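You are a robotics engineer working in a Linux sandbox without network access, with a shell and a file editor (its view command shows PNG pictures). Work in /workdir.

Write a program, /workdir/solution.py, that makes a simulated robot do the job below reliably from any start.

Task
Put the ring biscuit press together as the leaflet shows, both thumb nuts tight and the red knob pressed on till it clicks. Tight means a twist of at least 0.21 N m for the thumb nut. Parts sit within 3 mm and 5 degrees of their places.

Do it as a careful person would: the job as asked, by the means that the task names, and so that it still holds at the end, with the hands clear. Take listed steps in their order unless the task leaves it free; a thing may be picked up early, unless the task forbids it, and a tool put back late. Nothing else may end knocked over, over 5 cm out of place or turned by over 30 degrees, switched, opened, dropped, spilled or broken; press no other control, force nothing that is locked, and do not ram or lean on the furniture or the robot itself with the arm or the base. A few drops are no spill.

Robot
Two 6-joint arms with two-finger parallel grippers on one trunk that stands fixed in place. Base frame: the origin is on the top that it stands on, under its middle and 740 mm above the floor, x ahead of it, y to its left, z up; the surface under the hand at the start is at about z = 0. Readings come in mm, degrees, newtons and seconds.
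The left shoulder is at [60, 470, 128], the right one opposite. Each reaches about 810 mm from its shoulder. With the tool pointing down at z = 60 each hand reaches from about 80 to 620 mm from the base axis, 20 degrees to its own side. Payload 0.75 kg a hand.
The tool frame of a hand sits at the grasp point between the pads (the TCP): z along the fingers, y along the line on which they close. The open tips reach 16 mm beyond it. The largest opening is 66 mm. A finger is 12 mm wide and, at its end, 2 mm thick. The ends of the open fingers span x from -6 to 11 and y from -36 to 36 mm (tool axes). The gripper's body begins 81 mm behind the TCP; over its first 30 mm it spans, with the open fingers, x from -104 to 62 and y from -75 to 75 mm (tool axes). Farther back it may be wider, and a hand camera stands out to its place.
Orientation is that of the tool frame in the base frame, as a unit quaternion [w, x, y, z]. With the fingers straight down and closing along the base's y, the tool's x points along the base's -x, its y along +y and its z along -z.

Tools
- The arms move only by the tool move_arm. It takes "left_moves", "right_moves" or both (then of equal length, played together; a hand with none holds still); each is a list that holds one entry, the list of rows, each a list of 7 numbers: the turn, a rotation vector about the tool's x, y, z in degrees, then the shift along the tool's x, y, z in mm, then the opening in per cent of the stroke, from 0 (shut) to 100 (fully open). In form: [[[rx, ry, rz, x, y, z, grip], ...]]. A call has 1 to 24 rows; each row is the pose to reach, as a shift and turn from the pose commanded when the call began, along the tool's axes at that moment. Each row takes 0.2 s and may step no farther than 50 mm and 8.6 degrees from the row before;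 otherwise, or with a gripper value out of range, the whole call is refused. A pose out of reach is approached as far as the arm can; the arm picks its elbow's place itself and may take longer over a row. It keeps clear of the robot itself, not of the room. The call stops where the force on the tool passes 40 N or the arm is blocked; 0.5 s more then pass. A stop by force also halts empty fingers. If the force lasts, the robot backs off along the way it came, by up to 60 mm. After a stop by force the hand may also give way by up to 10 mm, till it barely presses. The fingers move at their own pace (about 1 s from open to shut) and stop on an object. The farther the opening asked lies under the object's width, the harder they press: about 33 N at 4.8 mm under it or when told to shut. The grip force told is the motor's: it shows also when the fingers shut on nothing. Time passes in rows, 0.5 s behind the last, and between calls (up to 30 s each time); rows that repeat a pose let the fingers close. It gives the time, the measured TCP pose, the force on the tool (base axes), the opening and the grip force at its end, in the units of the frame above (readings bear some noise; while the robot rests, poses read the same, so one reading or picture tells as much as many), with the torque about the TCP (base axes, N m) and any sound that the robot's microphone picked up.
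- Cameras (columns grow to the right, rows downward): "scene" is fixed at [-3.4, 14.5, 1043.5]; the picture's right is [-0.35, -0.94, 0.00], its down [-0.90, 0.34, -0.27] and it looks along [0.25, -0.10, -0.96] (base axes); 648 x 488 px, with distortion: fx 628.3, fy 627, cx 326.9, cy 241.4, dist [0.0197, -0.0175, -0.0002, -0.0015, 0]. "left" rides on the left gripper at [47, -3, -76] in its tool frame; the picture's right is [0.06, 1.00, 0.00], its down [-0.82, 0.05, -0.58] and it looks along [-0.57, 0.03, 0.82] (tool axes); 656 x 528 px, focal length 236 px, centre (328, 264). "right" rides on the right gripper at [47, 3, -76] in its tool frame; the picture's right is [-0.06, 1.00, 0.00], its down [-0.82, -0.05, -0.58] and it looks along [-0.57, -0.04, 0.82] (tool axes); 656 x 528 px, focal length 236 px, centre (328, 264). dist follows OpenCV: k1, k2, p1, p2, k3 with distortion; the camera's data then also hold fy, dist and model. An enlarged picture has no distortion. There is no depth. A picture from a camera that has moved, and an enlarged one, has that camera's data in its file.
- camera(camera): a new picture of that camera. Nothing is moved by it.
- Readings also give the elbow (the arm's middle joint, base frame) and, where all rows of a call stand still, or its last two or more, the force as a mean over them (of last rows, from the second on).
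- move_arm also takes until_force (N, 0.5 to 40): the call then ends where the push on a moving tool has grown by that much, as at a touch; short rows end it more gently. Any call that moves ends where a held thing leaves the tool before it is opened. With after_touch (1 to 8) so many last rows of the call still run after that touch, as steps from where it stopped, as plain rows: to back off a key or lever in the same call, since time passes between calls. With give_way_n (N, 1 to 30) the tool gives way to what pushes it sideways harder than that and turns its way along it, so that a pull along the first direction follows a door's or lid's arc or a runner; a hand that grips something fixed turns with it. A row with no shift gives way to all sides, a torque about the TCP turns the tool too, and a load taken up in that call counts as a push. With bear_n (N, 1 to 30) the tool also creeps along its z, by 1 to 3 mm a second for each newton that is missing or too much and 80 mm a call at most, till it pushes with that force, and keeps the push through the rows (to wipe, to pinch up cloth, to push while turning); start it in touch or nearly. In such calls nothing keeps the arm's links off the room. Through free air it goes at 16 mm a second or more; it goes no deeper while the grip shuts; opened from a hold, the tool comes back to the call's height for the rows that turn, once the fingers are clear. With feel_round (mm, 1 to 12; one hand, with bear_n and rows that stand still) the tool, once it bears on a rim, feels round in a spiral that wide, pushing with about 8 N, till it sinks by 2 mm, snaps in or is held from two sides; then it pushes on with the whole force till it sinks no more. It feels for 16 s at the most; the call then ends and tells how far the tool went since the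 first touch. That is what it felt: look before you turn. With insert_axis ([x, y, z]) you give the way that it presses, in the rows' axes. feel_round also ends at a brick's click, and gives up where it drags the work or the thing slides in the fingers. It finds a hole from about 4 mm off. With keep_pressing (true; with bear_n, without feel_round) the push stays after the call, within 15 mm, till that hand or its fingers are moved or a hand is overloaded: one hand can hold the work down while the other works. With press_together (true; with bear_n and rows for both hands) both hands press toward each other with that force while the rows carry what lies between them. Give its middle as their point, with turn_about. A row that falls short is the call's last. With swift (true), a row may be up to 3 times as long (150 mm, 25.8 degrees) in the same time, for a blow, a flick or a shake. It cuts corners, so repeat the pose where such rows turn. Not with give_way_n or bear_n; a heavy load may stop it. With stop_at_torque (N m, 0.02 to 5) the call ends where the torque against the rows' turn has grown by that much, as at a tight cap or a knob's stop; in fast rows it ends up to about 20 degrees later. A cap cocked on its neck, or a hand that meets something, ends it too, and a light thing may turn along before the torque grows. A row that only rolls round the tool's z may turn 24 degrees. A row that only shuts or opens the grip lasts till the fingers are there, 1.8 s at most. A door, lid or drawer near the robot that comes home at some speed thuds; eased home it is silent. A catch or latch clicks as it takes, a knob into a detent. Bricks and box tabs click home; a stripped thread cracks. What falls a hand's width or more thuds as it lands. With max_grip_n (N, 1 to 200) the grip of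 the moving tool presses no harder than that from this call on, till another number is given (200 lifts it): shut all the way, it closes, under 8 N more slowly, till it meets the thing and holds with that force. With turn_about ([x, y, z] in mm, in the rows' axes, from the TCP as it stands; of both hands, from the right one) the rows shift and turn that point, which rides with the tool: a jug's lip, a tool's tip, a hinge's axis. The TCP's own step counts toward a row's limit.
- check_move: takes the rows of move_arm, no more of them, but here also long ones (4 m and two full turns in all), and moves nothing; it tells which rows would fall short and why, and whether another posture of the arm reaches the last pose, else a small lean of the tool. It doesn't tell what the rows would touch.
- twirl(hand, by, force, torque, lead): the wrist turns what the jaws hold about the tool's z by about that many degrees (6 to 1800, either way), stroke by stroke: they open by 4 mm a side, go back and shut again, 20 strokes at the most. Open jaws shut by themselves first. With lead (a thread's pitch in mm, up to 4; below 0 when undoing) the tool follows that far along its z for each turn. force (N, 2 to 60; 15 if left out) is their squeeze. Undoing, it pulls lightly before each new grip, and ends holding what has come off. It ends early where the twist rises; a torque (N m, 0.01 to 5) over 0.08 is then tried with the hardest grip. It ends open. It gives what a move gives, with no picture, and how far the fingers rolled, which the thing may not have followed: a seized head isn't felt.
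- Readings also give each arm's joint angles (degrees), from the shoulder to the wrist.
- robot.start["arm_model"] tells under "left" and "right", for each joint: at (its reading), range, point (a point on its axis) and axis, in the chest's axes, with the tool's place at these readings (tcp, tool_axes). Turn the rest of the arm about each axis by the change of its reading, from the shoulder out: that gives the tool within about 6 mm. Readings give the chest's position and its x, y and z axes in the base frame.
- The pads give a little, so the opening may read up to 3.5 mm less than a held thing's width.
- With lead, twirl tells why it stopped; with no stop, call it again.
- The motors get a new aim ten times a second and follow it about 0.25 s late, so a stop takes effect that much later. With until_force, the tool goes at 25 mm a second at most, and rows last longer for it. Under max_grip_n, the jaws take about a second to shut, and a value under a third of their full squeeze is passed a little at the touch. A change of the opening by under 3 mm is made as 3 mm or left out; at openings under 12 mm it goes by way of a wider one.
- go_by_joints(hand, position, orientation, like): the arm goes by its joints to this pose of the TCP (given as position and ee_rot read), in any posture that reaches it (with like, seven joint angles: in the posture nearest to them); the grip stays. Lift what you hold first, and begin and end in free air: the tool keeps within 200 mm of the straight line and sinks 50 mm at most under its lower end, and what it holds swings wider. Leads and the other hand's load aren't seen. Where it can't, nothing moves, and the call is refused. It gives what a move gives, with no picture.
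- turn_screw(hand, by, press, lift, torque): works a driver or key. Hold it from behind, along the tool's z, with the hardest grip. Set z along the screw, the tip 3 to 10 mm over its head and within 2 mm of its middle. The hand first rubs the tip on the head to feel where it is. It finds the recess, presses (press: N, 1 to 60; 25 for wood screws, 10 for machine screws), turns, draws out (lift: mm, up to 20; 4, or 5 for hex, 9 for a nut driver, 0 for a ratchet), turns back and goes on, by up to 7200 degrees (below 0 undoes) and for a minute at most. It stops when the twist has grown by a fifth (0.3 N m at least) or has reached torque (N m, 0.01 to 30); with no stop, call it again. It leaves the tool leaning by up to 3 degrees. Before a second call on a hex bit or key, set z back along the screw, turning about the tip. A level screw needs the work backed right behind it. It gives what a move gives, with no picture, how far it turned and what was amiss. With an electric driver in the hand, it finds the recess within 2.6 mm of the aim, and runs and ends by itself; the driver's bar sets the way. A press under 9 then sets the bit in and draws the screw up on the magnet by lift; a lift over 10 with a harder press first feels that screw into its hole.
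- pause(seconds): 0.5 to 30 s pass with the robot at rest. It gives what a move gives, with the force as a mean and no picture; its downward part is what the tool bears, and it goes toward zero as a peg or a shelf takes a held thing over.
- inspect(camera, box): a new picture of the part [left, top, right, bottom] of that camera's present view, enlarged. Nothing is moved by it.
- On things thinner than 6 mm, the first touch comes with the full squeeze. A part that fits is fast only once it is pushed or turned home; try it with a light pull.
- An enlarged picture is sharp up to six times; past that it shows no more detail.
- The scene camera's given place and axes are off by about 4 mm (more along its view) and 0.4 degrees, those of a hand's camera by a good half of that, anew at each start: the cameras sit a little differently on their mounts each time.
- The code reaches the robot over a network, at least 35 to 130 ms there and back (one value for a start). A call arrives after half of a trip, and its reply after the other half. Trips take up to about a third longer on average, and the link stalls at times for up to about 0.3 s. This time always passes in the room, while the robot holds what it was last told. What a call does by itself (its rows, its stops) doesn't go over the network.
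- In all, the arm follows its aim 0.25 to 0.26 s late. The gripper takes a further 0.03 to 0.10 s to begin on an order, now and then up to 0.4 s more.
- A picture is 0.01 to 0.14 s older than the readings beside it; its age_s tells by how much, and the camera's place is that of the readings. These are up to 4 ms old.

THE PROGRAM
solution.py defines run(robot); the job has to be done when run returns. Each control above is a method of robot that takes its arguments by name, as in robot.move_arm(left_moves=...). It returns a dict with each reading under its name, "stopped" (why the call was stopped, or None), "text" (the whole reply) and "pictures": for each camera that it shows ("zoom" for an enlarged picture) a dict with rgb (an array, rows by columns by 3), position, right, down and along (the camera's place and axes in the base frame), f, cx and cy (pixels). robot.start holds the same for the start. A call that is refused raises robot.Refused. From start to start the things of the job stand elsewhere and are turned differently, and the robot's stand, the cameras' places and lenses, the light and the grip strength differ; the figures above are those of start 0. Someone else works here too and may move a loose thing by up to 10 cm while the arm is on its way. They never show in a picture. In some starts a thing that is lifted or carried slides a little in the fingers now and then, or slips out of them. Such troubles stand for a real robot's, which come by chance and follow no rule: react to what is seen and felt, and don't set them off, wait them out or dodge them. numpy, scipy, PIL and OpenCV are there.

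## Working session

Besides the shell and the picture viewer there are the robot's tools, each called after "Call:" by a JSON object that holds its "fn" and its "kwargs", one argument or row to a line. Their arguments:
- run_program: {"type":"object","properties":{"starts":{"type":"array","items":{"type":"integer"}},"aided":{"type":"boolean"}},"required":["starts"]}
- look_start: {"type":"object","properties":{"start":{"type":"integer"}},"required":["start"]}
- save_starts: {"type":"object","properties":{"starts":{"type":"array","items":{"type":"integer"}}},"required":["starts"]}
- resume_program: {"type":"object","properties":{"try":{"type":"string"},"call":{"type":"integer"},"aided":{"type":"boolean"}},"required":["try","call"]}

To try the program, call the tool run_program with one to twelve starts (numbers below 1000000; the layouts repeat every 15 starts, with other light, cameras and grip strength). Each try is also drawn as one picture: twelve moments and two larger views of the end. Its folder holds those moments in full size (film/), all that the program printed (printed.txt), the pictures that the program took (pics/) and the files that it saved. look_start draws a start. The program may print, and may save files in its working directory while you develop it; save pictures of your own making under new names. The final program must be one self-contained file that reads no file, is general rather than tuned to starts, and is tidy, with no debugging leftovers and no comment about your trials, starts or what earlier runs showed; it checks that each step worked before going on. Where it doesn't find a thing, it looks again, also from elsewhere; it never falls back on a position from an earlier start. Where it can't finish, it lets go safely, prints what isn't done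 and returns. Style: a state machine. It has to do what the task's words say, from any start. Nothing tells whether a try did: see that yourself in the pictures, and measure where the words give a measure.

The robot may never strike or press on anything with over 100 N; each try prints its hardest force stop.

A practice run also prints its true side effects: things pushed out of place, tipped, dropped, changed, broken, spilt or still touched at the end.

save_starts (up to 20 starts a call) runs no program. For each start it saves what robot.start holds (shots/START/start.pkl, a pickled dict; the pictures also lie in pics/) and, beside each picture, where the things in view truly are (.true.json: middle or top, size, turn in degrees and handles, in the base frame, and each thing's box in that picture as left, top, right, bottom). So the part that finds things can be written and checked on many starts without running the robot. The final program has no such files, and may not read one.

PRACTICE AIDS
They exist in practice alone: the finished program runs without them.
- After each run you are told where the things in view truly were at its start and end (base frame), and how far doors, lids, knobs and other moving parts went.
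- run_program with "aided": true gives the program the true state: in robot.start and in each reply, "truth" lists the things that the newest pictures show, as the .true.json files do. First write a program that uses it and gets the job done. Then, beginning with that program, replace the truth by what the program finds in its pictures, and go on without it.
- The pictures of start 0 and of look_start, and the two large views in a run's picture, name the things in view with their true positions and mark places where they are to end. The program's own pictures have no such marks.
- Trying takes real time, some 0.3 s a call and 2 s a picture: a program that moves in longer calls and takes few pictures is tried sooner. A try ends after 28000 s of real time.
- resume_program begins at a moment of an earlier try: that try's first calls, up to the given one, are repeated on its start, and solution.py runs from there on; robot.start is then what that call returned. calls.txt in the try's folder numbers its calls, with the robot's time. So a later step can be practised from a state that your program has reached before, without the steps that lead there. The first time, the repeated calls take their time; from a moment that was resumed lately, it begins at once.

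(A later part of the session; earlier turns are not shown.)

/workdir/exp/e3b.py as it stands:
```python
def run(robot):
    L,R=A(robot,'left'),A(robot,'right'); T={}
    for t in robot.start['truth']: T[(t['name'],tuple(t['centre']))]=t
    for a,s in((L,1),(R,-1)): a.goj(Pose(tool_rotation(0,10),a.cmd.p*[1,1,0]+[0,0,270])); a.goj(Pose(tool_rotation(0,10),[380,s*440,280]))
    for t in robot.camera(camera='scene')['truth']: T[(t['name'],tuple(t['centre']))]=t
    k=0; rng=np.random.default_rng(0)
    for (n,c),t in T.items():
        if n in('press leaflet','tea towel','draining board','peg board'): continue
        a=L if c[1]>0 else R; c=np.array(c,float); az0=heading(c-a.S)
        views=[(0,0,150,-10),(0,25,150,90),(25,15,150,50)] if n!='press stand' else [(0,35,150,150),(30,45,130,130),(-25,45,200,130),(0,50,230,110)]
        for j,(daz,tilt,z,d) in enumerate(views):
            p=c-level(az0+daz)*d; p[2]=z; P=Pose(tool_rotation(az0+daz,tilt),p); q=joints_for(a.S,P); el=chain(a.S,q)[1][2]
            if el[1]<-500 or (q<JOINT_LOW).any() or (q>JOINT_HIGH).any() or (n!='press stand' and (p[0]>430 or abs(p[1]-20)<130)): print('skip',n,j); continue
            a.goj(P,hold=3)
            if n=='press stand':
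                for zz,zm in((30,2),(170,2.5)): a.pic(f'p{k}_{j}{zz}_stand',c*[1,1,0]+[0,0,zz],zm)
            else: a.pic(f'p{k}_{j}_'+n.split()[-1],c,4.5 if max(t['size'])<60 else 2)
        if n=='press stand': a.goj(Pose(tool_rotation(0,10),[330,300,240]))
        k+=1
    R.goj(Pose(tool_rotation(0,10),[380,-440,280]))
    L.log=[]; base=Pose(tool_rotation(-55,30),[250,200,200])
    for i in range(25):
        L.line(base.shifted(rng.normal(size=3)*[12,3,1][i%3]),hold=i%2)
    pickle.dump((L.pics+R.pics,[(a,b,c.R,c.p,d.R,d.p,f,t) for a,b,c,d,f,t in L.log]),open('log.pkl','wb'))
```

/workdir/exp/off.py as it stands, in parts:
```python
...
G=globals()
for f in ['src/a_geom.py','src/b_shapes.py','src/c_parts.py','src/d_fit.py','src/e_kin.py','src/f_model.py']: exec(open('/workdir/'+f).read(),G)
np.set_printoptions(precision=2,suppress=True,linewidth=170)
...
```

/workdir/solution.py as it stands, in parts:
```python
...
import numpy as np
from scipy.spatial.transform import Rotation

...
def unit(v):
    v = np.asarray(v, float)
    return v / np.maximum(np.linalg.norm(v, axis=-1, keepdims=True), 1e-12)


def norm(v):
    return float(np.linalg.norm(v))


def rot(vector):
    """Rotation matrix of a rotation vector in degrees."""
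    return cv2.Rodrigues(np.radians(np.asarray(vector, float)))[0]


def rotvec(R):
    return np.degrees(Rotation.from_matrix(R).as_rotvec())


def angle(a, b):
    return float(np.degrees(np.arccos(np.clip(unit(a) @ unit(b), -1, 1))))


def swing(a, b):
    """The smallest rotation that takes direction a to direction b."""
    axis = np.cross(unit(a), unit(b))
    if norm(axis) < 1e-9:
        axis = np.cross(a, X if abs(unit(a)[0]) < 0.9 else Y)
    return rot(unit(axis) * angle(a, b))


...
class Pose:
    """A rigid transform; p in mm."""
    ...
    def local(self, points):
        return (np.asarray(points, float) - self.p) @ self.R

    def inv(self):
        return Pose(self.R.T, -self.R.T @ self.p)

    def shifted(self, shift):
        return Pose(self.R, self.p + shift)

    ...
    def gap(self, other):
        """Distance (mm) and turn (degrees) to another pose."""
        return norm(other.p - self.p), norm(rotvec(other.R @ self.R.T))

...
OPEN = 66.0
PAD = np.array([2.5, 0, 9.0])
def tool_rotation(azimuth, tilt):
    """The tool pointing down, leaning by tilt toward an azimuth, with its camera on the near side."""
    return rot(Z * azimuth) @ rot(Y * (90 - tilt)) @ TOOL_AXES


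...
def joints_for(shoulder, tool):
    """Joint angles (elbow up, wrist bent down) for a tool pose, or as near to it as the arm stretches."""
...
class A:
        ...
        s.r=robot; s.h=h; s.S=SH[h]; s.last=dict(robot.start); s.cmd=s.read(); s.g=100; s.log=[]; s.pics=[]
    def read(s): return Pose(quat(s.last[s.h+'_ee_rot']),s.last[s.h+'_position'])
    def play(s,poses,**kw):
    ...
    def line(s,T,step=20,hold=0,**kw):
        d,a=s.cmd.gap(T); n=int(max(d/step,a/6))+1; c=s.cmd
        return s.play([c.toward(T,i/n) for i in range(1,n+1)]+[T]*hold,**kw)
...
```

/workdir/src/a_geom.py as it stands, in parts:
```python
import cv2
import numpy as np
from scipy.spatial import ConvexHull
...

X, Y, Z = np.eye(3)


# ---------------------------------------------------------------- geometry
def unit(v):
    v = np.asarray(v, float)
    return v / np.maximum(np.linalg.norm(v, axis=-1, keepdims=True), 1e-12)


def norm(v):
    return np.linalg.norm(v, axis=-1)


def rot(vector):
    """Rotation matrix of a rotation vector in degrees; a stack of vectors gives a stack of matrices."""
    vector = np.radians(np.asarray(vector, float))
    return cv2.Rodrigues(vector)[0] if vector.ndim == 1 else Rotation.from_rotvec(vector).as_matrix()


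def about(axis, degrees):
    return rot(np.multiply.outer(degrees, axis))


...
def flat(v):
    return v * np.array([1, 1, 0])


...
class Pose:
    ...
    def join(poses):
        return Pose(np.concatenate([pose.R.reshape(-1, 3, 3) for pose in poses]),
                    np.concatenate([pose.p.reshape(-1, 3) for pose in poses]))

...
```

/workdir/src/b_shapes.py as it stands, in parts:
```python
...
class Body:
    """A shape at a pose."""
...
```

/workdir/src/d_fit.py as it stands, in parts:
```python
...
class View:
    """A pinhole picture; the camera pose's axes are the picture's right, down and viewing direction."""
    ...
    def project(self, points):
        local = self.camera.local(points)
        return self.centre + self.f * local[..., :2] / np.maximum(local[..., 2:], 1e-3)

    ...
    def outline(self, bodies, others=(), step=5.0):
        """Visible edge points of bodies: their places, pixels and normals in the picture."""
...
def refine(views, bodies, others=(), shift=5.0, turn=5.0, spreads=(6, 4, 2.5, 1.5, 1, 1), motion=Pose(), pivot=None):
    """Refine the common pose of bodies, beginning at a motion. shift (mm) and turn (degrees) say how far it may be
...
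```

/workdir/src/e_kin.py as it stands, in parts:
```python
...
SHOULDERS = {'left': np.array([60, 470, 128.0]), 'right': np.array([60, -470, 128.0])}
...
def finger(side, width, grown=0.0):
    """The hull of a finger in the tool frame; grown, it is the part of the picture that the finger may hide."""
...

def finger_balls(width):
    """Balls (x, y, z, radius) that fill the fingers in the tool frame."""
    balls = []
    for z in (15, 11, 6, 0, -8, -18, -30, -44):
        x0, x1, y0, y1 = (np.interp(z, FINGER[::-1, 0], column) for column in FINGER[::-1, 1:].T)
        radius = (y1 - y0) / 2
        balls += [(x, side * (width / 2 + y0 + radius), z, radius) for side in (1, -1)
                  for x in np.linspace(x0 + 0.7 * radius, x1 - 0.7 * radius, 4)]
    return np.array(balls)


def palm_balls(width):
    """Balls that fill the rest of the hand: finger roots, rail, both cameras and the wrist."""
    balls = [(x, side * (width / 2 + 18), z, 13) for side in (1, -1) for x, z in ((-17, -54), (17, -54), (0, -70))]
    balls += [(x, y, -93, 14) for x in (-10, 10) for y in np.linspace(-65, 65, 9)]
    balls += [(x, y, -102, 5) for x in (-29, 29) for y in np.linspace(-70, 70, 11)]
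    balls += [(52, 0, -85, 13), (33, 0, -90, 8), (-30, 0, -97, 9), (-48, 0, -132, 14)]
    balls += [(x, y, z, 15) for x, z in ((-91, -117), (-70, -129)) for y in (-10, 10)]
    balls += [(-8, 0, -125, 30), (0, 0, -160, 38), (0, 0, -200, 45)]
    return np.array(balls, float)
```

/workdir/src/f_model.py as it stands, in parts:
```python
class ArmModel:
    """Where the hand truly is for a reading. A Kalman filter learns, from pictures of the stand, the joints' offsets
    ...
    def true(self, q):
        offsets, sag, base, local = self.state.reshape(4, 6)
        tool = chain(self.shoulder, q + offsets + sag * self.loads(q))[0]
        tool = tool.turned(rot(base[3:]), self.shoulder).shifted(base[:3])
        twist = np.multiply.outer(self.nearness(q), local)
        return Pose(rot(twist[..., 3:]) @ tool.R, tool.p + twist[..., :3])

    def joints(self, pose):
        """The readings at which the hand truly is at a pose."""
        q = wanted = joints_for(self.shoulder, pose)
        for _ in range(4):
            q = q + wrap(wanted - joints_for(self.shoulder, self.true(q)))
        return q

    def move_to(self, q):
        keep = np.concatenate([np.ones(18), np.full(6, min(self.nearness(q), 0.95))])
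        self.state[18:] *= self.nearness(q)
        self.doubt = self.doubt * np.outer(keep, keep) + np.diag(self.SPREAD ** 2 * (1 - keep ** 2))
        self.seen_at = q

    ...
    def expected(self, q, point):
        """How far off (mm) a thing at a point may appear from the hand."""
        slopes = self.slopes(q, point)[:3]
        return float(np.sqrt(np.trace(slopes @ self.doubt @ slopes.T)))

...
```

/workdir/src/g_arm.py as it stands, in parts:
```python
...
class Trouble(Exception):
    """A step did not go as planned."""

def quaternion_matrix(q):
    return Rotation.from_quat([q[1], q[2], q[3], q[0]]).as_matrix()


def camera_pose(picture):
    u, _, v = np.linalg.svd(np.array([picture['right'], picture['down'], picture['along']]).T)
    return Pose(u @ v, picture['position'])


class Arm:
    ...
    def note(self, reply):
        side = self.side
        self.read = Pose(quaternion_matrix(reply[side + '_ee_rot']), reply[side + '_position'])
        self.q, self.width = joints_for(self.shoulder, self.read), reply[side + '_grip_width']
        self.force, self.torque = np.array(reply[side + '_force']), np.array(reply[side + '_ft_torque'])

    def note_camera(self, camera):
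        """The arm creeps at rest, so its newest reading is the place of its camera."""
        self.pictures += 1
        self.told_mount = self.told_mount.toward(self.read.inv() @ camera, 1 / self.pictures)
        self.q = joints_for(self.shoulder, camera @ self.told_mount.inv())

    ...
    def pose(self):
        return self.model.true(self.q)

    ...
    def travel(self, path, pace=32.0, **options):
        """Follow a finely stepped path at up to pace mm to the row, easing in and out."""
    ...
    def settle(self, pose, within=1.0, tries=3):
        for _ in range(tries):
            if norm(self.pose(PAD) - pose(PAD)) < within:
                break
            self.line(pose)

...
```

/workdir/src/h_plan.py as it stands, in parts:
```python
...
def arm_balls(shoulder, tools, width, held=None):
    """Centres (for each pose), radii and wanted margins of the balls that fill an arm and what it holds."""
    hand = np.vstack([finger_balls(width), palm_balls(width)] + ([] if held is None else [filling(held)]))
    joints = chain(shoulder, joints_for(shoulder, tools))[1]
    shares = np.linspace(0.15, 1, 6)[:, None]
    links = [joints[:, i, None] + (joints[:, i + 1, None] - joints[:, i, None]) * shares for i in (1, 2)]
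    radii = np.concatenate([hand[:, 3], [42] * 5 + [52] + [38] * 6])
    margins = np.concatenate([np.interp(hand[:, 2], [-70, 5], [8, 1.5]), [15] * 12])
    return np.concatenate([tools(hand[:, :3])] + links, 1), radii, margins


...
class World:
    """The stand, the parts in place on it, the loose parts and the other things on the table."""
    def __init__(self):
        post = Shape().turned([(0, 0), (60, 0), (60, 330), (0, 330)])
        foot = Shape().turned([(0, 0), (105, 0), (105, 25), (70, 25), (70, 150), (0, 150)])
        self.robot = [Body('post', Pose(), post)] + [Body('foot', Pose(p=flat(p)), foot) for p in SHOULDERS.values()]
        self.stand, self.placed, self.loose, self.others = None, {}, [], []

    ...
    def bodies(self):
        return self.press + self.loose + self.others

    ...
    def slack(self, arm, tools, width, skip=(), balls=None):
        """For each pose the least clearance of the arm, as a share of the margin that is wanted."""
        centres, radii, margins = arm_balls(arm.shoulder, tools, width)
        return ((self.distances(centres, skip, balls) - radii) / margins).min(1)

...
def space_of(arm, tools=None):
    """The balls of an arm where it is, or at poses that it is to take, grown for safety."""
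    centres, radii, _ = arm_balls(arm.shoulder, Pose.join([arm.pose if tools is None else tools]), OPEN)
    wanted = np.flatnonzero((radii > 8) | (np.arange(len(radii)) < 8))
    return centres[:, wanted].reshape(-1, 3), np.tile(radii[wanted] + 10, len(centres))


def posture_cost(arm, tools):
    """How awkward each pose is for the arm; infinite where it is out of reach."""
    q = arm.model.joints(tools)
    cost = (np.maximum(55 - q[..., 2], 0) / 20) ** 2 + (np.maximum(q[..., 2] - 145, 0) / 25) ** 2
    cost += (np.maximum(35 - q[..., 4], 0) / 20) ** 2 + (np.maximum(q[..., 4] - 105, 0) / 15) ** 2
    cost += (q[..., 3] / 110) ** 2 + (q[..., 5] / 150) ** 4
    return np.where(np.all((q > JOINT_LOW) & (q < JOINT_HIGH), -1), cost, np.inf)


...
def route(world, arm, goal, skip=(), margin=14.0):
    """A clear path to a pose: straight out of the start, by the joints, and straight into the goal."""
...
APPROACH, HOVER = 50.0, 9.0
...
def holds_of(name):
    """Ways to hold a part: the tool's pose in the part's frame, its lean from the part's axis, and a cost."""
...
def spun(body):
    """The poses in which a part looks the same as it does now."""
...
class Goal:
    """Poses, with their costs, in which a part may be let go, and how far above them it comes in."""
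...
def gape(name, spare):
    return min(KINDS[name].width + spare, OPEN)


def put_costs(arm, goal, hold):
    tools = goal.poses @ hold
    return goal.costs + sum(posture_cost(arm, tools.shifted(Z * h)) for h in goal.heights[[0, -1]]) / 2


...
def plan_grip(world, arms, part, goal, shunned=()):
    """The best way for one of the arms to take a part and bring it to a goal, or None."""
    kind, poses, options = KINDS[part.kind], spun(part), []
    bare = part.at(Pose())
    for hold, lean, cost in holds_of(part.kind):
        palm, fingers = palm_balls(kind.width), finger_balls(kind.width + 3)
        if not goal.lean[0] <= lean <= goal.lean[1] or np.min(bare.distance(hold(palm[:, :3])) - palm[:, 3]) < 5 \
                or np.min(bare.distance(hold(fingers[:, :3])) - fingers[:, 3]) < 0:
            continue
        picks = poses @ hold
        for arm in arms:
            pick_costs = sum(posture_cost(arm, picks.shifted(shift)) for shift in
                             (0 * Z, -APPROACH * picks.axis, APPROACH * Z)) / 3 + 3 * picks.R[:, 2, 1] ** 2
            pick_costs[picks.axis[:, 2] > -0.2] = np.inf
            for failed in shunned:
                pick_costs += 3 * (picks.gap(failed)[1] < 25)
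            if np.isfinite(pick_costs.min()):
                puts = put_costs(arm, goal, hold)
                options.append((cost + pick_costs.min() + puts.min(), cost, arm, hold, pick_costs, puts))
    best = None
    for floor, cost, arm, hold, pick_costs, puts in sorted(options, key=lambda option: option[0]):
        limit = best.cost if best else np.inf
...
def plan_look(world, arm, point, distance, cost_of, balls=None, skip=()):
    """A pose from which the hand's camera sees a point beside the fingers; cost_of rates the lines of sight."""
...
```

```bash
cd /workdir; cat > src/i_rig.py <<'E'
# ---------------------------------------------------------------- the robot and its cameras

class Balls:
    """Hides what lies behind a set of balls."""

    def __init__(self, centres, radii):
        self.centres, self.radii = centres, radii

    def blocks(self, points, eye):
        rays, offsets = points - eye, self.centres - eye
        along = unit(rays) @ offsets.T
        aside = np.sum(offsets ** 2, 1) - along ** 2
        return np.any((aside < self.radii ** 2) & (along > 0) & (along < norm(rays)[:, None]), 1)


def plain_view(picture, camera):
    return View(picture['rgb'], camera, picture['f'], (picture['cx'] - 0.5, picture['cy'] - 0.5))


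class Rig:
    """Both arms and the three cameras."""

    def __init__(self, robot):
        self.robot, self.firsts = robot, robot.start['pictures']
        self.arms = [Arm(self, side, robot.start) for side in SHOULDERS]
        self.scene_camera, self.text = camera_pose(self.firsts['scene']), ''
        for arm in self.arms:
            self.find_mount(arm)

    def other(self, arm):
        return self.arms[arm is self.arms[0]]

    def call(self, name, **arguments):
        try:
            reply = getattr(self.robot, name)(**arguments)
        except self.robot.Refused as refusal:
            raise Trouble('%s was refused: %s' % (name, refusal))
        if name != 'inspect':
            self.text = reply['text']
            for arm in self.arms:
                arm.note(reply)
        return reply

    def find_mount(self, arm):
        """Correct the place of a hand's camera by where it sees the fingers."""
        view = plain_view(self.firsts[arm.side], arm.told_mount)
        fingers = [Body('finger', Pose(), finger(side, arm.width)) for side in (1, -1)]
        fit = refine([view], fingers, shift=1.5, turn=0.3, pivot=PAD)
        if fit.score > 0.4:
            arm.mount = fit.motion.inv() @ arm.told_mount

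    def camera(self, arm):
        return arm.pose @ arm.mount if arm else self.scene_camera

    def screens(self, viewer):
        """The parts of the arms that may hide something from a camera."""
        found = []
        for arm in self.arms:
            own = arm is viewer
            found += [Body('finger', arm.pose, finger(side, arm.width, 1.0 if own else 2.5)) for side in (1, -1)]
            if not own:
                centres, radii, _ = arm_balls(arm.shoulder, Pose.join([arm.pose]), arm.width)
                first = len(finger_balls(0))
                found.append(Balls(centres[0, first:], radii[first:] + 5))
        return found

    def snap(self, arm, points=None, margin=0.0):
        """A picture from a hand's camera, or from the scene's for no arm, enlarged so that it just shows points."""
        name = arm.side if arm else 'scene'
        whole = plain_view(self.firsts[name], self.camera(arm))
        size = np.array(whole.valid.shape[::-1], float)
        low, high = np.zeros(2), size
        if points is not None:
            around = (np.reshape(points, (-1, 1, 3)) + margin * np.vstack([np.eye(3), -np.eye(3)])).reshape(-1, 3)
            pixels = np.clip(whole.project(around), 0, size)
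            low, high = pixels.min(0), pixels.max(0)
        span = size * np.clip(((high - low) / size).max(), 1 / 6, 1)
        corner = np.clip((low + high - span) / 2, 0, size - span)
        picture = self.call('inspect', camera=name, box=[*corner.tolist(), *(corner + span).tolist()])
        picture = picture['pictures']['zoom']
        if arm:
            arm.note_camera(camera_pose(picture))
        view = plain_view(picture, self.camera(arm))
        view.screens = self.screens(arm)
        return view


def corners(body):
    low, high = body.shape.low, body.shape.high
    return body.pose([(x, y, z) for x in (low[0], high[0]) for y in (low[1], high[1]) for z in (low[2], high[2])])


E
cat > src/x_job.py <<'E'
# ---------------------------------------------------------------- the job

RECEIVERS = {'cup': 'yoke', 'die': 'cup', 'barrel': 'cup', 'plunger': 'barrel', 'bridge': 'plunger',
             'knob': 'plunger'}
SEEN = 0.35


class Job:
    """The state machine. Each state is a method that returns the next one."""

    def __init__(self, robot):
        self.rig, self.world = Rig(robot), World()
        self.step = self.part = self.grip = self.arm = self.target = None
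        self.to_seat, self.shunned, self.troubles = False, [], 0

    def run(self):
        state = self.survey
        while state:
            try:
                state = state()
            except Trouble as trouble:
                print('Trouble: %s' % trouble)
                state = None

    # ------------------------------------------------------------ helpers

    def go(self, arm, pose, skip=(), pace=32.0):
        stopped = arm.travel(route(self.world, arm, pose, skip), pace)
        if stopped:
            raise Trouble('the %s arm stopped on its way: %s' % (arm.side, stopped))

    def seat(self, step):
        name, side = step
        return self.world.stand.pose @ Pose(p=(side * POST_X, 0, KINDS[name].seat))

    def anchor(self, arm, view, others=()):
        """Learn from the press in a picture where the hand's camera truly was."""
        press, pivot = self.world.press, self.world.stand.middle
        arm.model.move_to(arm.q)
        doubt = arm.model.expected(arm.q, pivot)
        fit = locate([view], press, [*others, *self.world.loose], max(doubt, 3), 1.5 + doubt / 10, 2.5 * doubt + 4)
        if fit.score < SEEN or fit.count < 60:
            return False
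        arm.model.learn(arm.q, fit)
        view.camera, view.screens = self.rig.camera(arm), self.rig.screens(arm)
        return True

    def watch_from(self, arm, worker, point, poses):
        """Bring the idle hand to where it sees a point from the side of the working hand, out of its way."""
        busy = space_of(worker, Pose.join([worker.pose, *poses]))
        ahead = unit(flat(poses[-1].axis) + 0.3 * flat(-poses[-1].R[:, 0]))

        def cost_of(sights):
            return 4 * (unit(flat(sights)) @ ahead) ** 2 + ((angle(sights, -Z) - 65) / 20) ** 2

        camera = self.rig.camera(arm)
        seen = camera.local(point)
        if cost_of(point - camera.p) > 1.5 or not -0.9 < seen[1] / seen[2] < -0.2 or abs(seen[0] / seen[2]) > 0.6 \
                or not 0 < seen[2] < 400 or self.world.slack(arm, Pose.join([arm.pose]), OPEN, balls=busy)[0] < 2:
            self.go(arm, plan_look(self.world, arm, point, 270, cost_of, busy))

    # ------------------------------------------------------------ states

    def choose(self):
        """Plan the next pick: the leaflet's next part, or first what lies in its way."""
        world, arms = self.world, self.rig.arms
        self.step = next((step for step in LEAFLET_ORDER if step not in world.placed), None)
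        if self.step is None:
            return None
        name, seat = self.step[0], self.seat(self.step)
        kind = KINDS[name]
        part = min((body for body in world.loose if body.kind == name), key=lambda body: norm(body.middle - seat.p))
        poses = seat @ Pose(about(Z, TURNS[::12] if kind.plate else TURNS))
        goal = Goal(poses, 0.0, kind.gates[0] + HOVER, kind.lean, 70.0 if name == 'yoke' else 0.0)
        self.grip = plan_grip(world, arms, part, goal, self.shunned)
        if not self.grip:
            raise Trouble('no way to take the %s' % name)
        self.part, self.arm, self.to_seat = part, self.grip.arm, True
        return self.reach

    def reach(self):
        """Bring the open hand before the part and look at it from there."""
        arm, grip, part = self.arm, self.grip, self.part
        put = grip.target @ grip.in_hand.inv()
        entry = put.shifted(Z * KINDS[part.kind].gates[0])
        before = grip.pick.shifted(-APPROACH * grip.pick.axis)
        self.watch_from(self.rig.other(arm), arm, (entry @ grip.in_hand).p, [before, put, entry])
        arm.opening = gape(part.kind, 20)
        self.go(arm, before)
        view = self.rig.snap(arm, corners(part), 15)
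        others = [body for body in self.world.bodies if body is not part]
        fit = locate([view], [part], others, shift=(8, 8, 3), turn=4, reach=18)
        if fit.score < SEEN:
            raise Trouble('the %s is not where it was' % part.kind)
        part.pose, grip.pick = fit.motion @ part.pose, fit.motion @ grip.pick
        return self.grasp

    def grasp(self):
        arm, grip, part = self.arm, self.grip, self.part
        arm.settle(grip.pick.shifted(-25 * grip.pick.axis), tries=1)
        arm.line(grip.pick.shifted(-3 * grip.pick.axis), pace=9)
        arm.line(grip.pick)
        arm.grip(0)
        if not -4.5 < arm.width - KINDS[part.kind].width < 2:
            raise Trouble('the fingers did not close on the %s' % part.kind)
        in_hand = arm.pose.inv() @ grip.pick @ grip.in_hand
        arm.held = part.at(in_hand.shifted(-Y * (arm.pose.inv() @ grip.pick)(PAD)[1]))
        self.world.loose.remove(part)
        arm.line(arm.pose.shifted(Z * APPROACH))
        return self.carry

    def tool_for(self, height, offset=0 * Z):
        """The tool's pose that holds the part at a height over its target."""
        return self.target.shifted(Z * height + offset) @ self.arm.held.pose.inv()

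    def carry(self):
        self.target = self.grip.target
        self.go(self.arm, self.tool_for(KINDS[self.part.kind].gates[0] + HOVER + 4))
        return self.align

    def align(self):
        """See from both hands how the part sits in the fingers and where its way in lies."""
        arm, watcher, world = self.arm, self.rig.other(self.arm), self.world
        name = self.part.kind
        mouth = self.target.p + Z * KINDS[name].gates[0]
        tops = world.stand.pose([(-POST_X, 0, 170), (POST_X, 0, 170), (0, 0, 40)])
        views = [self.rig.snap(arm), self.rig.snap(watcher, np.vstack([corners(arm.load), tops, mouth]), 20)]
        views = [view for hand, view in zip((arm, watcher), views) if self.anchor(hand, view, [arm.load])]
        load = arm.load
        fit = locate(views, [load], world.bodies, shift=4, turn=5, reach=10, pivot=arm.pose(PAD))
        if fit.score < SEEN:
            raise Trouble('the %s is not seen in the hand' % name)
        arm.held = load.moved(arm.pose.inv() @ fit.motion)
        receiver = world.placed.get((RECEIVERS.get(name), 0))
        if receiver:
            others = [body for body in world.bodies if body is not receiver] + [arm.load]
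            found = refine(views, [receiver], others, shift=(0.7, 0.7, 0.3), turn=0.4, spreads=(3, 2, 1.5, 1, 1))
            receiver.pose = found.motion @ receiver.pose
        if not KINDS[name].plate:
            self.target = Pose(swing(arm.load.pose.axis, Z) @ arm.load.pose.R, self.target.p)
        return self.insert

    def height(self):
        return self.arm.load.pose.p[2] - self.target.p[2]

    def aside(self, offset):
        """How far the part is from the line along which it goes in."""
        points = [(-POST_X, 0, 0), (POST_X, 0, 0)] if KINDS[self.part.kind].plate else [(0, 0, 0)]
        return norm(flat(self.arm.load.pose(points) - self.target(points) - offset)).max()

    def pass_gate(self, gate, offset):
        arm = self.arm
        for above in (5, 3.5, 2.5, 2, 1.5, 1.5):
            arm.line(self.tool_for(gate + above, offset))
            if above < 4 and self.aside(offset) < 0.4:
                break
        below = max(gate - 6, -2)
        arm.line(self.tool_for(below, offset), pace=4, free=False)
        return self.height() < max(below, 0) + 2.5

    def insert(self):
        arm, name = self.arm, self.part.kind
        receiver = self.world.placed.get((RECEIVERS.get(name), 0))
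        offset = flat(receiver.pose(Z * receiver.shape.high[2]) - self.target.p) if receiver else 0 * Z
        for gate in KINDS[name].gates:
            if not self.pass_gate(gate, offset):
                raise Trouble('the %s does not go in' % name)
            offset = 0 * Z
        if self.height() > self.grip.fall + 1:
            arm.line(self.tool_for(self.grip.fall - 1.5), pace=8, free=False)
        return self.release

    def release(self):
        arm = self.arm
        self.part = arm.load.at(self.target)
        arm.held = None
        arm.grip(gape(self.part.kind, 9))
        if self.grip.fall or KINDS[self.part.kind].plate:
            away = Z * (POST_TOP + 25 - arm.pose.p[2])
        else:
            away = -45 * arm.pose.axis
        arm.line(arm.pose.shifted(away), pace=15)
        return self.verify

    def verify(self):
        arm, world, part = self.arm, self.world, self.part
        view = self.rig.snap(arm)
        self.anchor(arm, view, [part])
        fit = locate([view], [part], world.bodies, shift=1.5, turn=1.5, reach=5)
        part.pose = fit.motion @ part.pose
        world.placed[self.step] = part
        return self.choose


E
cat > src/z_run.py <<'E'
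def run(robot):
    Job(robot).run()
E
cat > src/y_dev.py <<'E'
# ---------------------------------------------------------------- DEV ONLY
import pickle, time, os, sys, traceback, functools, base64, zlib
np.set_printoptions(precision=2, suppress=True, linewidth=200)
DEV = dict(n=0, calls=0, clock=0.0, t0=time.time(), truth=None, state='')
NAMES = {'press stand': 'stand', 'catch dish': 'dish', 'wide yoke': 'yoke', 'die cup': 'cup', 'ring die': 'die', 'dough barrel': 'barrel', 'plunger': 'plunger',
         'spacer sleeve': 'sleeve', 'narrow bridge': 'bridge', 'thumb nut': 'nut', 'palm knob': 'knob', 'draining board': 'board', 'peg board': 'board', 'press leaflet': 'leaflet'}
def log(*a):
    with open('log.txt', 'a') as f: print('[%d %.0fs %.0f]' % (DEV['calls'], DEV['clock'], time.time() - DEV['t0']), *a, file=f)
_call = Rig.call
def call(self, name, **kw):
    r = _call(self, name, **kw); DEV['calls'] += 1
    if 'clock' in r: DEV['clock'] = r['clock']
    if r.get('truth'): DEV['truth'] = r['truth']
    if name != 'inspect':
        with open('moves.txt', 'a') as f: print(DEV['calls'], DEV['state'], {k: v for k, v in kw.items() if 'moves' not in k}, [len(v[0]) for k, v in kw.items() if 'moves' in k], r['text'].replace('\n', ' | '), file=f)
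        if r['stopped']: log('STOPPED', r['stopped'])
        for k in r:
            if 'sound' in k or 'heard' in k:
                if r[k]: log('SOUND', k, r[k])
    return r
Rig.call = call
_follow = Arm.follow
def follow(self, rows, *a, **kw):
    s = _follow(self, rows, *a, **kw); T = rows[-1]
    log('   move', self.side[0], len(rows), 'to', T(PAD), 'err', self.pose(PAD) - T(PAD), rotvec(self.pose.R @ T.R.T), 'F', self.force, 'w %.1f' % self.width)
    return s
Arm.follow = follow
_snap = Rig.snap
def snap(self, arm, *a, **kw):
    v = _snap(self, arm, *a, **kw); DEV['n'] += 1; v.tag = DEV['n']; v.who = arm.side if arm else 'scene'
    return v
Rig.snap = snap
def overlay(view, bodies, others):
    im = (255 * (view.rgb[:, :, ::-1] / 255.) ** 0.75).astype(np.uint8).copy()
    for u in view.outline(bodies, others, step=7)[1]: cv2.circle(im, (int(u[0] * 16), int(u[1] * 16)), 14, (255, 0, 255), -1, cv2.LINE_AA, 4)
    return im
def bare(v):
    return dict(jpg=cv2.imencode('.png', v.rgb)[1], R=v.camera.R, p=v.camera.p, f=v.f, c=v.centre, screens=[(s.pose.R, s.pose.p, s.shape.hull.points) if isinstance(s, Body) else (s.centres, s.radii) for s in v.screens], tag=v.tag, who=v.who)
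_locate = locate
def locate(views, bodies, others=(), *a, **kw):
    f = _locate(views, bodies, others, *a, **kw)
    if not views or not hasattr(views[0], 'tag'): return f
    moved = [b.moved(f.motion) for b in bodies]; c = f.pivot if f.pivot is not None else bodies[0].middle
    name = 'f%03d_%s_%s' % (views[0].tag, DEV['state'], bodies[0].kind)
    log('  fit', name, [v.who for v in views], 'score %.2f n %d' % (f.score, f.count), 'shift', f.motion(c) - c, 'turn', rotvec(f.motion.R), 'sd', None if f.doubt is None else np.sqrt(np.diag(f.doubt)))
    cv2.imwrite(name + '.jpg', np.hstack([cv2.resize(overlay(v, moved, others), (656, 528)) if v.rgb.shape[0] != 528 else overlay(v, moved, others) for v in views]))
    pk = lambda B: [(b.kind, b.pose.R, b.pose.p) for b in B if b.kind in SHAPES]
    pickle.dump(dict(views=[bare(v) for v in views], bodies=pk(bodies), others=pk(others), a=a, kw=kw, motion=(f.motion.R, f.motion.p), score=f.score), open(name + '.pkl', 'wb'))
    return f
_learn = ArmModel.learn
def learn(self, q, fit):
    T = fit.motion.inv() @ self.true(q)
    with open('model.pkl', 'ab') as f: pickle.dump((self.shoulder, q, T.R, T.p, fit.pivot, fit.doubt), f)
    _learn(self, q, fit)
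ArmModel.learn = learn
def truth_body(t):
    k = NAMES[t['name']]; b = Body(k, Pose()); R = about(Z, t['yaw'] + (90 if k == 'leaflet' else 0))
    if k in ('stand', 'board', 'leaflet'): return b.at(Pose(R, [*t['centre'][:2], 0]))
    return b.at(Pose(R, np.array(t['centre']) - R @ b.centre))
class Saver(pickle.Pickler):
    def persistent_id(self, o):
        if o is DEV.get('robot'): return ('robot',)
        if isinstance(o, type) and o.__name__ in globals() and globals()[o.__name__] is o and o.__name__ != 'Rotation': return ('class', o.__name__)
        if isinstance(o, (Shape, Hull)):
            for k, s in SHAPES.items():
                if o is s: return ('shape', k)
class Loader(pickle.Unpickler):
    def persistent_load(self, i): return DEV['robot'] if i[0] == 'robot' else globals()[i[1]] if i[0] == 'class' else SHAPES[i[1]]
def traced(name):
    fn = getattr(Job, name)
    @functools.wraps(fn)
    def w(self, *a):
        DEV['state'] = name; log('STATE', name, self.step)
        if name in CHECKPOINTS:
            with open('ck_%03d_%s.pkl' % (DEV['calls'], name), 'wb') as f: Saver(f).dump(self)
        r = fn(self, *a)
        if name == 'choose' and self.grip:
            g = self.grip; put = g.target @ g.in_hand.inv()
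            log('  plan', self.part.kind, g.arm.side, 'cost %.1f fall %.0f' % (g.cost, g.fall), 'pad', g.in_hand.local(PAD), 'lean %.0f' % angle(g.in_hand.axis, -Z), 'pick q', joints_for(g.arm.shoulder, g.pick).round(), 'put q', joints_for(g.arm.shoulder, put).round(), 'at', g.target.p)
        if name == 'align' and self.arm.held: log('  in hand: pad', self.arm.held.pose.local(PAD), 'axis', self.arm.held.pose.axis)
        if name in ('insert',): log('  height %.1f' % self.height())
        if name in ('verify',) and self.step in self.world.placed: log('  placed', self.world.stand.pose.local(self.part.pose.p), 'tilt %.1f' % angle(self.part.pose.axis, Z))
        return r
    setattr(Job, name, w)
CHECKPOINTS = ('choose', 'carry', 'screw', 'press')
E
cat > exp/aided.py <<'E'
def survey(self):
    w, rig = self.world, self.rig
    T = rig.robot.start['truth']; T = T['things'] if isinstance(T, dict) else T
    for t in T:
        if t['name'] not in NAMES: continue
        b = truth_body(t)
        if b.kind == 'stand': w.stand = b
        elif b.kind in KINDS: w.loose.append(b)
        else: w.others.append(b)
    log([(b.kind, b.middle) for b in w.bodies])
    for arm in rig.arms:
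        s = np.sign(arm.shoulder[1]); log('mount', arm.mount.p - arm.told_mount.p)
        self.go(arm, Pose(tool_rotation(-s * 40, 15), [270, s * 270, 290]))
    for arm in rig.arms:
        self.anchor(arm, rig.snap(arm))
    return self.choose
Job.survey = survey
E
cat > exp/trace.py <<'E'
import inspect as _i
for _n in STATES if 'STATES' in globals() else ('survey', 'choose', 'reach', 'grasp', 'carry', 'align', 'insert', 'release', 'verify'): traced(_n)
def run(robot):
    DEV['robot'] = robot
    try:
        if 'RESUME' in globals():
            job = Loader(open(RESUME, 'rb')).load(); DEV['calls'] = int(os.path.basename(RESUME).split('_')[1])
            job.survey = getattr(job, globals().get('RESUME_AT') or os.path.basename(RESUME)[:-4].split('_', 2)[2])
        else: job = Job(robot)
        job.run()
    except Exception:
        log(traceback.format_exc()); print(traceback.format_exc()[-600:])
    log('END cpu %.0f' % time.process_time())
E
cat > build.sh <<'E'
#!/bin/bash
# ./build.sh            -> final solution.py ; ./build.sh dev [extra files] -> with logging
cd /workdir
if [ "$1" = dev ]; then shift; cat src/[a-x]_*.py src/y_dev.py "$@" exp/trace.py > solution.py
else cat src/[a-x]_*.py src/z_run.py > solution.py; fi
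python -m py_compile solution.py
E
chmod +x build.sh
python - <<'E'
import json
for s in (7,12,14):
    T=json.load(open(f'/workdir/shots/{s}/pics/000_scene.true.json'))['things']
    print(s,[(t['name'].split()[-1],t['centre'],t['yaw'],t['tilt']) for t in T])
E
```

```text
7 [('stand', [313.0, 26.0, 100.0], -89.0, 0), ('dish', [247.0, -160.0, 17.0], -90.0, 0), ('yoke', [207.0, 344.0, 13.0], -60.0, 0), ('cup', [247.0, -240.0, 20.0], -90.0, 0), ('die', [112.0, -151.0, 15.0], -178.0, 0), ('barrel', [408.0, -226.0, 52.0], -72.0, 0), ('plunger', [272.0, -338.0, 72.0], -147.0, 0), ('sleeve', [387.0, 348.0, 51.0], -91.0, 0), ('sleeve', [386.0, 288.0, 51.0], -91.0, 0), ('bridge', [305.0, 283.0, 14.0], -92.0, 0), ('nut', [221.0, 177.0, 16.0], 132.0, 0), ('nut', [301.0, 173.0, 16.0], -21.0, 0), ('knob', [325.0, -193.0, 24.0], 64.0, 0), ('board', [307.0, -230.0, 8.0], -90.0, 0), ('leaflet', [581.0, 15.0, 133.0], -90.0, 0), ('board', [310.0, 275.0, 14.0], -91.0, 0)]
12 [('stand', [266.0, 14.0, 100.0], -89.0, 0), ('dish', [195.0, -160.0, 17.0], -90.0, 0), ('yoke', [136.0, 285.0, 12.0], 111.0, 7), ('cup', [196.0, -240.0, 20.0], -90.0, 0), ('die', [196.0, -310.0, 23.0], -90.0, 0), ('barrel', [298.0, -125.0, 52.0], -35.0, 0), ('plunger', [363.0, -270.0, 72.0], 149.0, 0), ('sleeve', [332.0, 345.0, 51.0], -90.0, 0), ('sleeve', [332.0, 285.0, 51.0], -90.0, 0), ('bridge', [267.0, 285.0, 14.0], -90.0, 0), ('nut', [225.0, 174.0, 16.0], -139.0, 0), ('nut', [374.0, 178.0, 12.0], -22.0, 50), ('knob', [266.0, -306.0, 24.0], -3.0, 0), ('leaflet', [527.0, 20.0, 133.0], -90.0, 0), ('board', [255.0, -229.0, 8.0], -90.0, 0), ('board', [257.0, 270.0, 14.0], -90.0, 0)]
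14 [('stand', [307.0, 20.0, 100.0], -90.0, 0), ('dish', [247.0, -160.0, 17.0], -90.0, 0), ('yoke', [224.0, 318.0, 13.0], 93.0, 0), ('cup', [247.0, -240.0, 20.0], -90.0, 0), ('die', [244.0, -367.0, 15.0], -158.0, 0), ('barrel', [361.0, -123.0, 52.0], -44.0, 0), ('plunger', [408.0, -326.0, 72.0], 51.0, 0), ('sleeve', [372.0, 327.0, 51.0], -95.0, 0), ('sleeve', [368.0, 267.0, 51.0], -95.0, 0), ('bridge', [303.0, 272.0, 14.0], -95.0, 0), ('nut', [378.0, 206.0, 16.0], 103.0, 0), ('nut', [430.0, 152.0, 8.0], 141.0, 0), ('knob', [456.0, -230.0, 21.0], 37.0, 98), ('board', [307.0, -230.0, 8.0], -90.0, 0), ('leaflet', [577.0, 20.0, 133.0], -90.0, 0), ('board', [292.0, 258.0, 14.0], -95.0, 0)]
```

```bash
cd /workdir; cat > exp/mock.py <<'E'
# kinematic dry run: python exp/mock.py START...
import sys,os,pickle,json,time,glob
os.makedirs('/tmp/mock',exist_ok=True); os.chdir('/tmp/mock')
for f in glob.glob('*'): os.remove(f)
G={}
import types
mod=types.ModuleType('sol'); sys.modules['sol']=mod; G=mod.__dict__
exec(compile(open('/workdir/solution.py').read(),'/workdir/solution.py','exec'),G)
globals().update({k:G[k] for k in('np','Pose','rot','rotvec','Rotation','quaternion_matrix','camera_pose','KINDS','Fit','norm','joints_for','SHOULDERS')})
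class Mock:
    class Refused(Exception): pass
    def __init__(s,n):
        s.start=pickle.load(open(f'/workdir/shots/{n}/start.pkl','rb'))
        T=[]
        for c in('scene','left','right'):
            for t in json.load(open(f'/workdir/shots/{n}/pics/000_{c}.true.json'))['things']:
                if not any(t['centre']==u['centre'] for u in T): T.append(t)
        s.start['truth']=T; s.t=0; s.pics=0; s.n=n
        s.P={h:Pose(quaternion_matrix(s.start[h+'_ee_rot']),s.start[h+'_position']) for h in('left','right')}; s.w={h:66. for h in s.P}
        s.M={h:s.P[h].inv()@camera_pose(s.start['pictures'][h]) for h in s.P}
    def reply(s):
        r=dict(stopped=None,text='',clock=s.t)
        for h,P in s.P.items():
            q=Rotation.from_matrix(P.R).as_quat(); r.update({h+'_position':list(P.p),h+'_ee_rot':[q[3],*q[:3]],h+'_grip_width':s.w[h],h+'_force':[0,0,0],h+'_ft_torque':[0,0,0]})
        return r
    def move_arm(s,left_moves=None,right_moves=None,swift=False,**kw):
        for h,m in(('left',left_moves),('right',right_moves)):
            if not m: continue
            rows=m[0]; assert 1<=len(rows)<=24; last=Pose(); k=3 if swift else 1
            for r in rows:
                T=Pose(rot(r[:3]),r[3:6]); d,a=last.gap(T); last=T
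                assert d<=50*k and a<=8.6*k,(d,a)
            s.P[h]=s.P[h]@last; w=rows[-1][6]*0.66
            s.w[h]=w if w>0 else KINDS[G['DEV']['job'].part.kind].width
            s.t+=0.2*len(rows)+0.6
        return s.reply()
    def pause(s,seconds): s.t+=seconds; return s.reply()
    def inspect(s,camera,box):
        p=dict(s.start['pictures'][camera]); s.pics+=1
        if camera!='scene':
            C=s.P[camera]@s.M[camera]; p.update(position=C.p,right=C.R[:,0],down=C.R[:,1],along=C.R[:,2])
        return dict(pictures=dict(zoom=p))
fake=lambda views,bodies,*a,**k:Fit(Pose(),0.8,300,np.eye(6)*0.1,bodies[0].middle)
G['locate']=G['refine']=fake; G['Arm'].PLAY=np.full(6,1e-3)
_init=G['Job'].__init__
def init(self,r): G['DEV']['job']=self; _init(self,r)
G['Job'].__init__=init
if os.environ.get('MOCKX'): exec(open(os.environ['MOCKX']).read(),G)
for n in sys.argv[1:]:
    m=Mock(int(n)); t=time.time(); G['DEV'].update(calls=0); G['log']('START',n); G['run'](m); print('start',n,'sim %.0f pics %d cpu %.0f'%(m.t,m.pics,time.time()-t),'placed',len(G['DEV']['job'].world.placed))
E
./build.sh dev exp/aided.py && python exp/mock.py 7; grep -v "move\|STATE" /tmp/mock/log.txt
```

```text
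Trouble: no way to take the dish
start 7 sim 6 pics 2 cpu 20 placed 0
[0 0s 0] START 7
[0 0s 0] [('stand', array([313.,  26., 100.])), ('dish', array([ 247., -160.,   17.])), ('yoke', array([207., 344.,  13.])), ('cup', array([ 247., -240.,   20.])), ('die', array([ 112., -151.,   15.])), ('barrel', array([ 408., -226.,   52.])), ('plunger', array([ 272., -338.,   72.])), ('sleeve', array([387., 348.,  51.])), ('sleeve', array([386., 288.,  51.])), ('bridge', array([305., 283.,  14.])), ('nut', array([221., 177.,  16.])), ('nut', array([301., 173.,  16.])), ('knob', array([ 325., -193.,   24.])), ('board', array([ 307.  , -230.  ,    3.77])), ('leaflet', array([581. ,  15. , 132.5])), ('board', array([310.  , 275.  ,   3.77]))]
[0 0s 0] mount [0. 0. 0.]
[1 3s 1] mount [0. 0. 0.]
[4 6s 20] END cpu 21/workdir/solution.py:1101: RuntimeWarning: invalid value encountered in scalar subtract
  j, putting = cheapest(puts, lambda j: near_put(j)[0], limit - cost - picking)
```

```bash
cd /workdir; cat > /tmp/x.py <<'E'
_pg=plan_grip
def plan_grip(world,arms,part,goal,*a):
    arm=arms[1]
    for hold,lean,cost in holds_of(part.kind):
        if lean!=37.5: continue
        picks=spun(part)@hold
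        print(posture_cost(arm,picks)); print(world.slack(arm,picks,66,[part])); print(put_costs(arm,goal,hold)); print(world.slack(arm,goal.poses@hold,59,[part]))
    raise Trouble('x')
E
MOCKX=/tmp/x.py python exp/mock.py 7
```

```text
[0.61 0.62 0.88 1.99  inf 1.76 0.8  0.62 0.62 0.64 0.7  0.79 0.92 1.11 1.36  inf  inf  inf 1.32 1.07 0.9  0.77 0.69 0.64]
[-1.43 -1.35 -1.3  -1.27 -1.26 -1.27 -1.31 -1.36 -1.44 -1.55 -1.66 -1.79 -1.91 -2.02 -2.12 -2.17 -4.03 -2.17 -2.1  -2.01 -1.89 -1.77 -1.65 -1.53]
[ inf  inf  inf  inf 0.62 0.33 0.29 0.25 0.19 0.37 0.69 0.47 0.19 0.24 0.28 0.32 0.42  inf  inf  inf  inf  inf  inf  inf]
[-3.95 -3.94 -3.93 -3.91 -3.03 -2.62 -2.33 -2.12 -2.14 -2.7  -2.07 -1.87 -3.02 -2.08 -2.27 -2.7  -2.91 -3.55 -3.92 -3.94 -3.94 -3.95 -3.95 -3.95]
[0.6  0.6  0.84 1.91  inf 1.69 0.76 0.6  0.6  0.63 0.69 0.78 0.92 1.1  1.35  inf  inf  inf 1.31 1.07 0.89 0.77 0.68 0.63]
[-1.42 -1.34 -1.29 -1.26 -1.25 -1.27 -1.3  -1.35 -1.44 -1.54 -1.65 -1.78 -1.9  -2.01 -2.1  -2.16 -4.03 -2.16 -2.09 -2.   -1.88 -1.76 -1.64 -1.52]
[ inf  inf  inf  inf 0.63 0.33 0.29 0.25 0.19 0.34 0.65 0.44 0.18 0.23 0.28 0.32 0.43  inf  inf  inf  inf  inf  inf  inf]
[-3.93 -3.92 -3.91 -3.9  -3.02 -2.61 -2.32 -2.11 -2.14 -2.52 -2.07 -1.86 -3.02 -2.06 -2.26 -2.53 -2.9  -3.55 -3.91 -3.92 -3.93 -3.94 -3.94 -3.94]
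[0.63 0.65 0.95 2.12  inf 1.88 0.86 0.65 0.63 0.66 0.71 0.8  0.93 1.11 1.36  inf  inf  inf 1.32 1.08 0.91 0.78 0.7  0.65]
[-1.45 -1.37 -1.31 -1.28 -1.27 -1.28 -1.32 -1.38 -1.46 -1.56 -1.68 -1.81 -1.93 -2.04 -2.13 -2.19 -4.03 -2.19 -2.12 -2.03 -1.91 -1.79 -1.66 -1.55]
[ inf  inf  inf  inf 0.61 0.33 0.3  0.26 0.2  0.4  0.75 0.52 0.2  0.24 0.29 0.32 0.42  inf  inf  inf  inf  inf  inf  inf]
[-3.97 -3.96 -3.95 -3.94 -3.04 -2.64 -2.35 -2.14 -2.14 -2.7  -2.07 -1.88 -3.02 -2.09 -2.29 -2.7  -2.92 -3.55 -3.95 -3.96 -3.97 -3.97 -3.97 -3.97]
Trouble: x
start 7 sim 6 pics 2 cpu 2 placed 0
```

```bash
cd /workdir; python - <<'E'
import re
def sub(f,a,b,n=1):
    s=open(f).read(); assert a in s,(f,a); open(f,'w').write(s.replace(a,b) if n==0 else s.replace(a,b,n))
sub('src/a_geom.py','''    return cv2.Rodrigues(vector)[0] if vector.ndim == 1 else Rotation.from_rotvec(vector).as_matrix()
''','''    if vector.ndim == 1:
        return cv2.Rodrigues(vector)[0]
    turn = norm(vector)[:, None, None] + 1e-12
    skew = (vector @ SKEW).reshape(-1, 3, 3) / turn
    return np.eye(3) + np.sin(turn) * skew + (1 - np.cos(turn)) * skew @ skew
''')
sub('src/a_geom.py','X, Y, Z = np.eye(3)\n','X, Y, Z = np.eye(3)\nSKEW = np.array([np.cross(np.eye(3), axis).ravel() for axis in (X, Y, Z)])\n')
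sub('src/a_geom.py','import cv2\n','from functools import lru_cache\n\nimport cv2\n')
sub('src/a_geom.py','''    return v / np.maximum(np.linalg.norm(v, axis=-1, keepdims=True), 1e-12)''','''    return v / np.maximum(norm(v), 1e-12)[..., None]''')
sub('src/a_geom.py','''    return np.linalg.norm(v, axis=-1)''','''    return np.sqrt(np.einsum('...i,...i', v, v))''')
sub('src/e_kin.py','def finger_balls','@lru_cache(None)\ndef finger_balls')
sub('src/e_kin.py','def palm_balls','@lru_cache(None)\ndef palm_balls')
sub('src/h_plan.py','(70, 25), (70, 150), (0, 150)','(70, 25), (70, 70), (0, 70)')
sub('src/h_plan.py','shares = np.linspace(0.15, 1, 6)','shares = np.linspace(0.25, 1, 6)')
sub('src/h_plan.py','q = arm.model.joints(tools)\n    cost','q = joints_for(arm.shoulder, tools) - arm.model.state[:6]\n    cost')
sub('src/h_plan.py','''        j, putting =''','''        if i is None:
            continue
        j, putting =''')
sub('src/h_plan.py','''    bare = part.at(Pose())
''','''    bare, palm, fingers = part.at(Pose()), palm_balls(kind.width), finger_balls(kind.width + 3)
    arms = [arm for arm in arms if norm(part.middle - arm.shoulder) < 760]
''')
sub('src/h_plan.py','''        palm, fingers = palm_balls(kind.width), finger_balls(kind.width + 3)
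''','')
sub('src/h_plan.py','''            pick_costs = sum(posture_cost(arm, picks.shifted(shift)) for shift in
                             (0 * Z, -APPROACH * picks.axis, APPROACH * Z)) / 3 + 3 * picks.R[:, 2, 1] ** 2
''','''            passed = Pose.join([picks.shifted(shift) for shift in (0 * Z, -APPROACH * picks.axis, APPROACH * Z)])
            pick_costs = posture_cost(arm, passed).reshape(3, -1).mean(0) + 3 * picks.R[:, 2, 1] ** 2
''')
E
cat > sub.py <<'E'
def sub(f,a,b,n=1):
    f='/workdir/'+f; s=open(f).read(); assert a in s,(f,a); open(f,'w').write(s.replace(a,b) if n==0 else s.replace(a,b,n))
def between(f,a,b,new):
    f='/workdir/'+f; s=open(f).read(); i=s.index(a); j=s.index(b,i+1) if b else len(s); open(f,'w').write(s[:i]+new+s[j:])
E
python -c "
exec(open('src/a_geom.py').read())
v=np.array([[10,20,30.],[0,0,0]]); print(np.abs(rot(v)[0]-rot(v[0])).max(), rot(v)[1])"
./build.sh dev exp/aided.py && python exp/mock.py 7; grep -v "move\|STATE\|fit\|height\|placed\|in hand" /tmp/mock/log.txt | tail -n +5
```

```text
1.1246559239452836e-13 [[1. 0. 0.]
 [0. 1. 0.]
 [0. 0. 1.]]
Trouble: no clear way for the right arm
start 7 sim 20 pics 3 cpu 19 placed 0
[4 6s 3]   plan dish right cost 1.1 fall 0 pad [ 0.  0. 14.] lean 0 pick q [ 59.  12. 114.   0.  54.  -1.] put q [ 63.  48.  51.   0.  81. -58.] at [313.  26.  16.]
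[12 20s 19] END cpu 20
```

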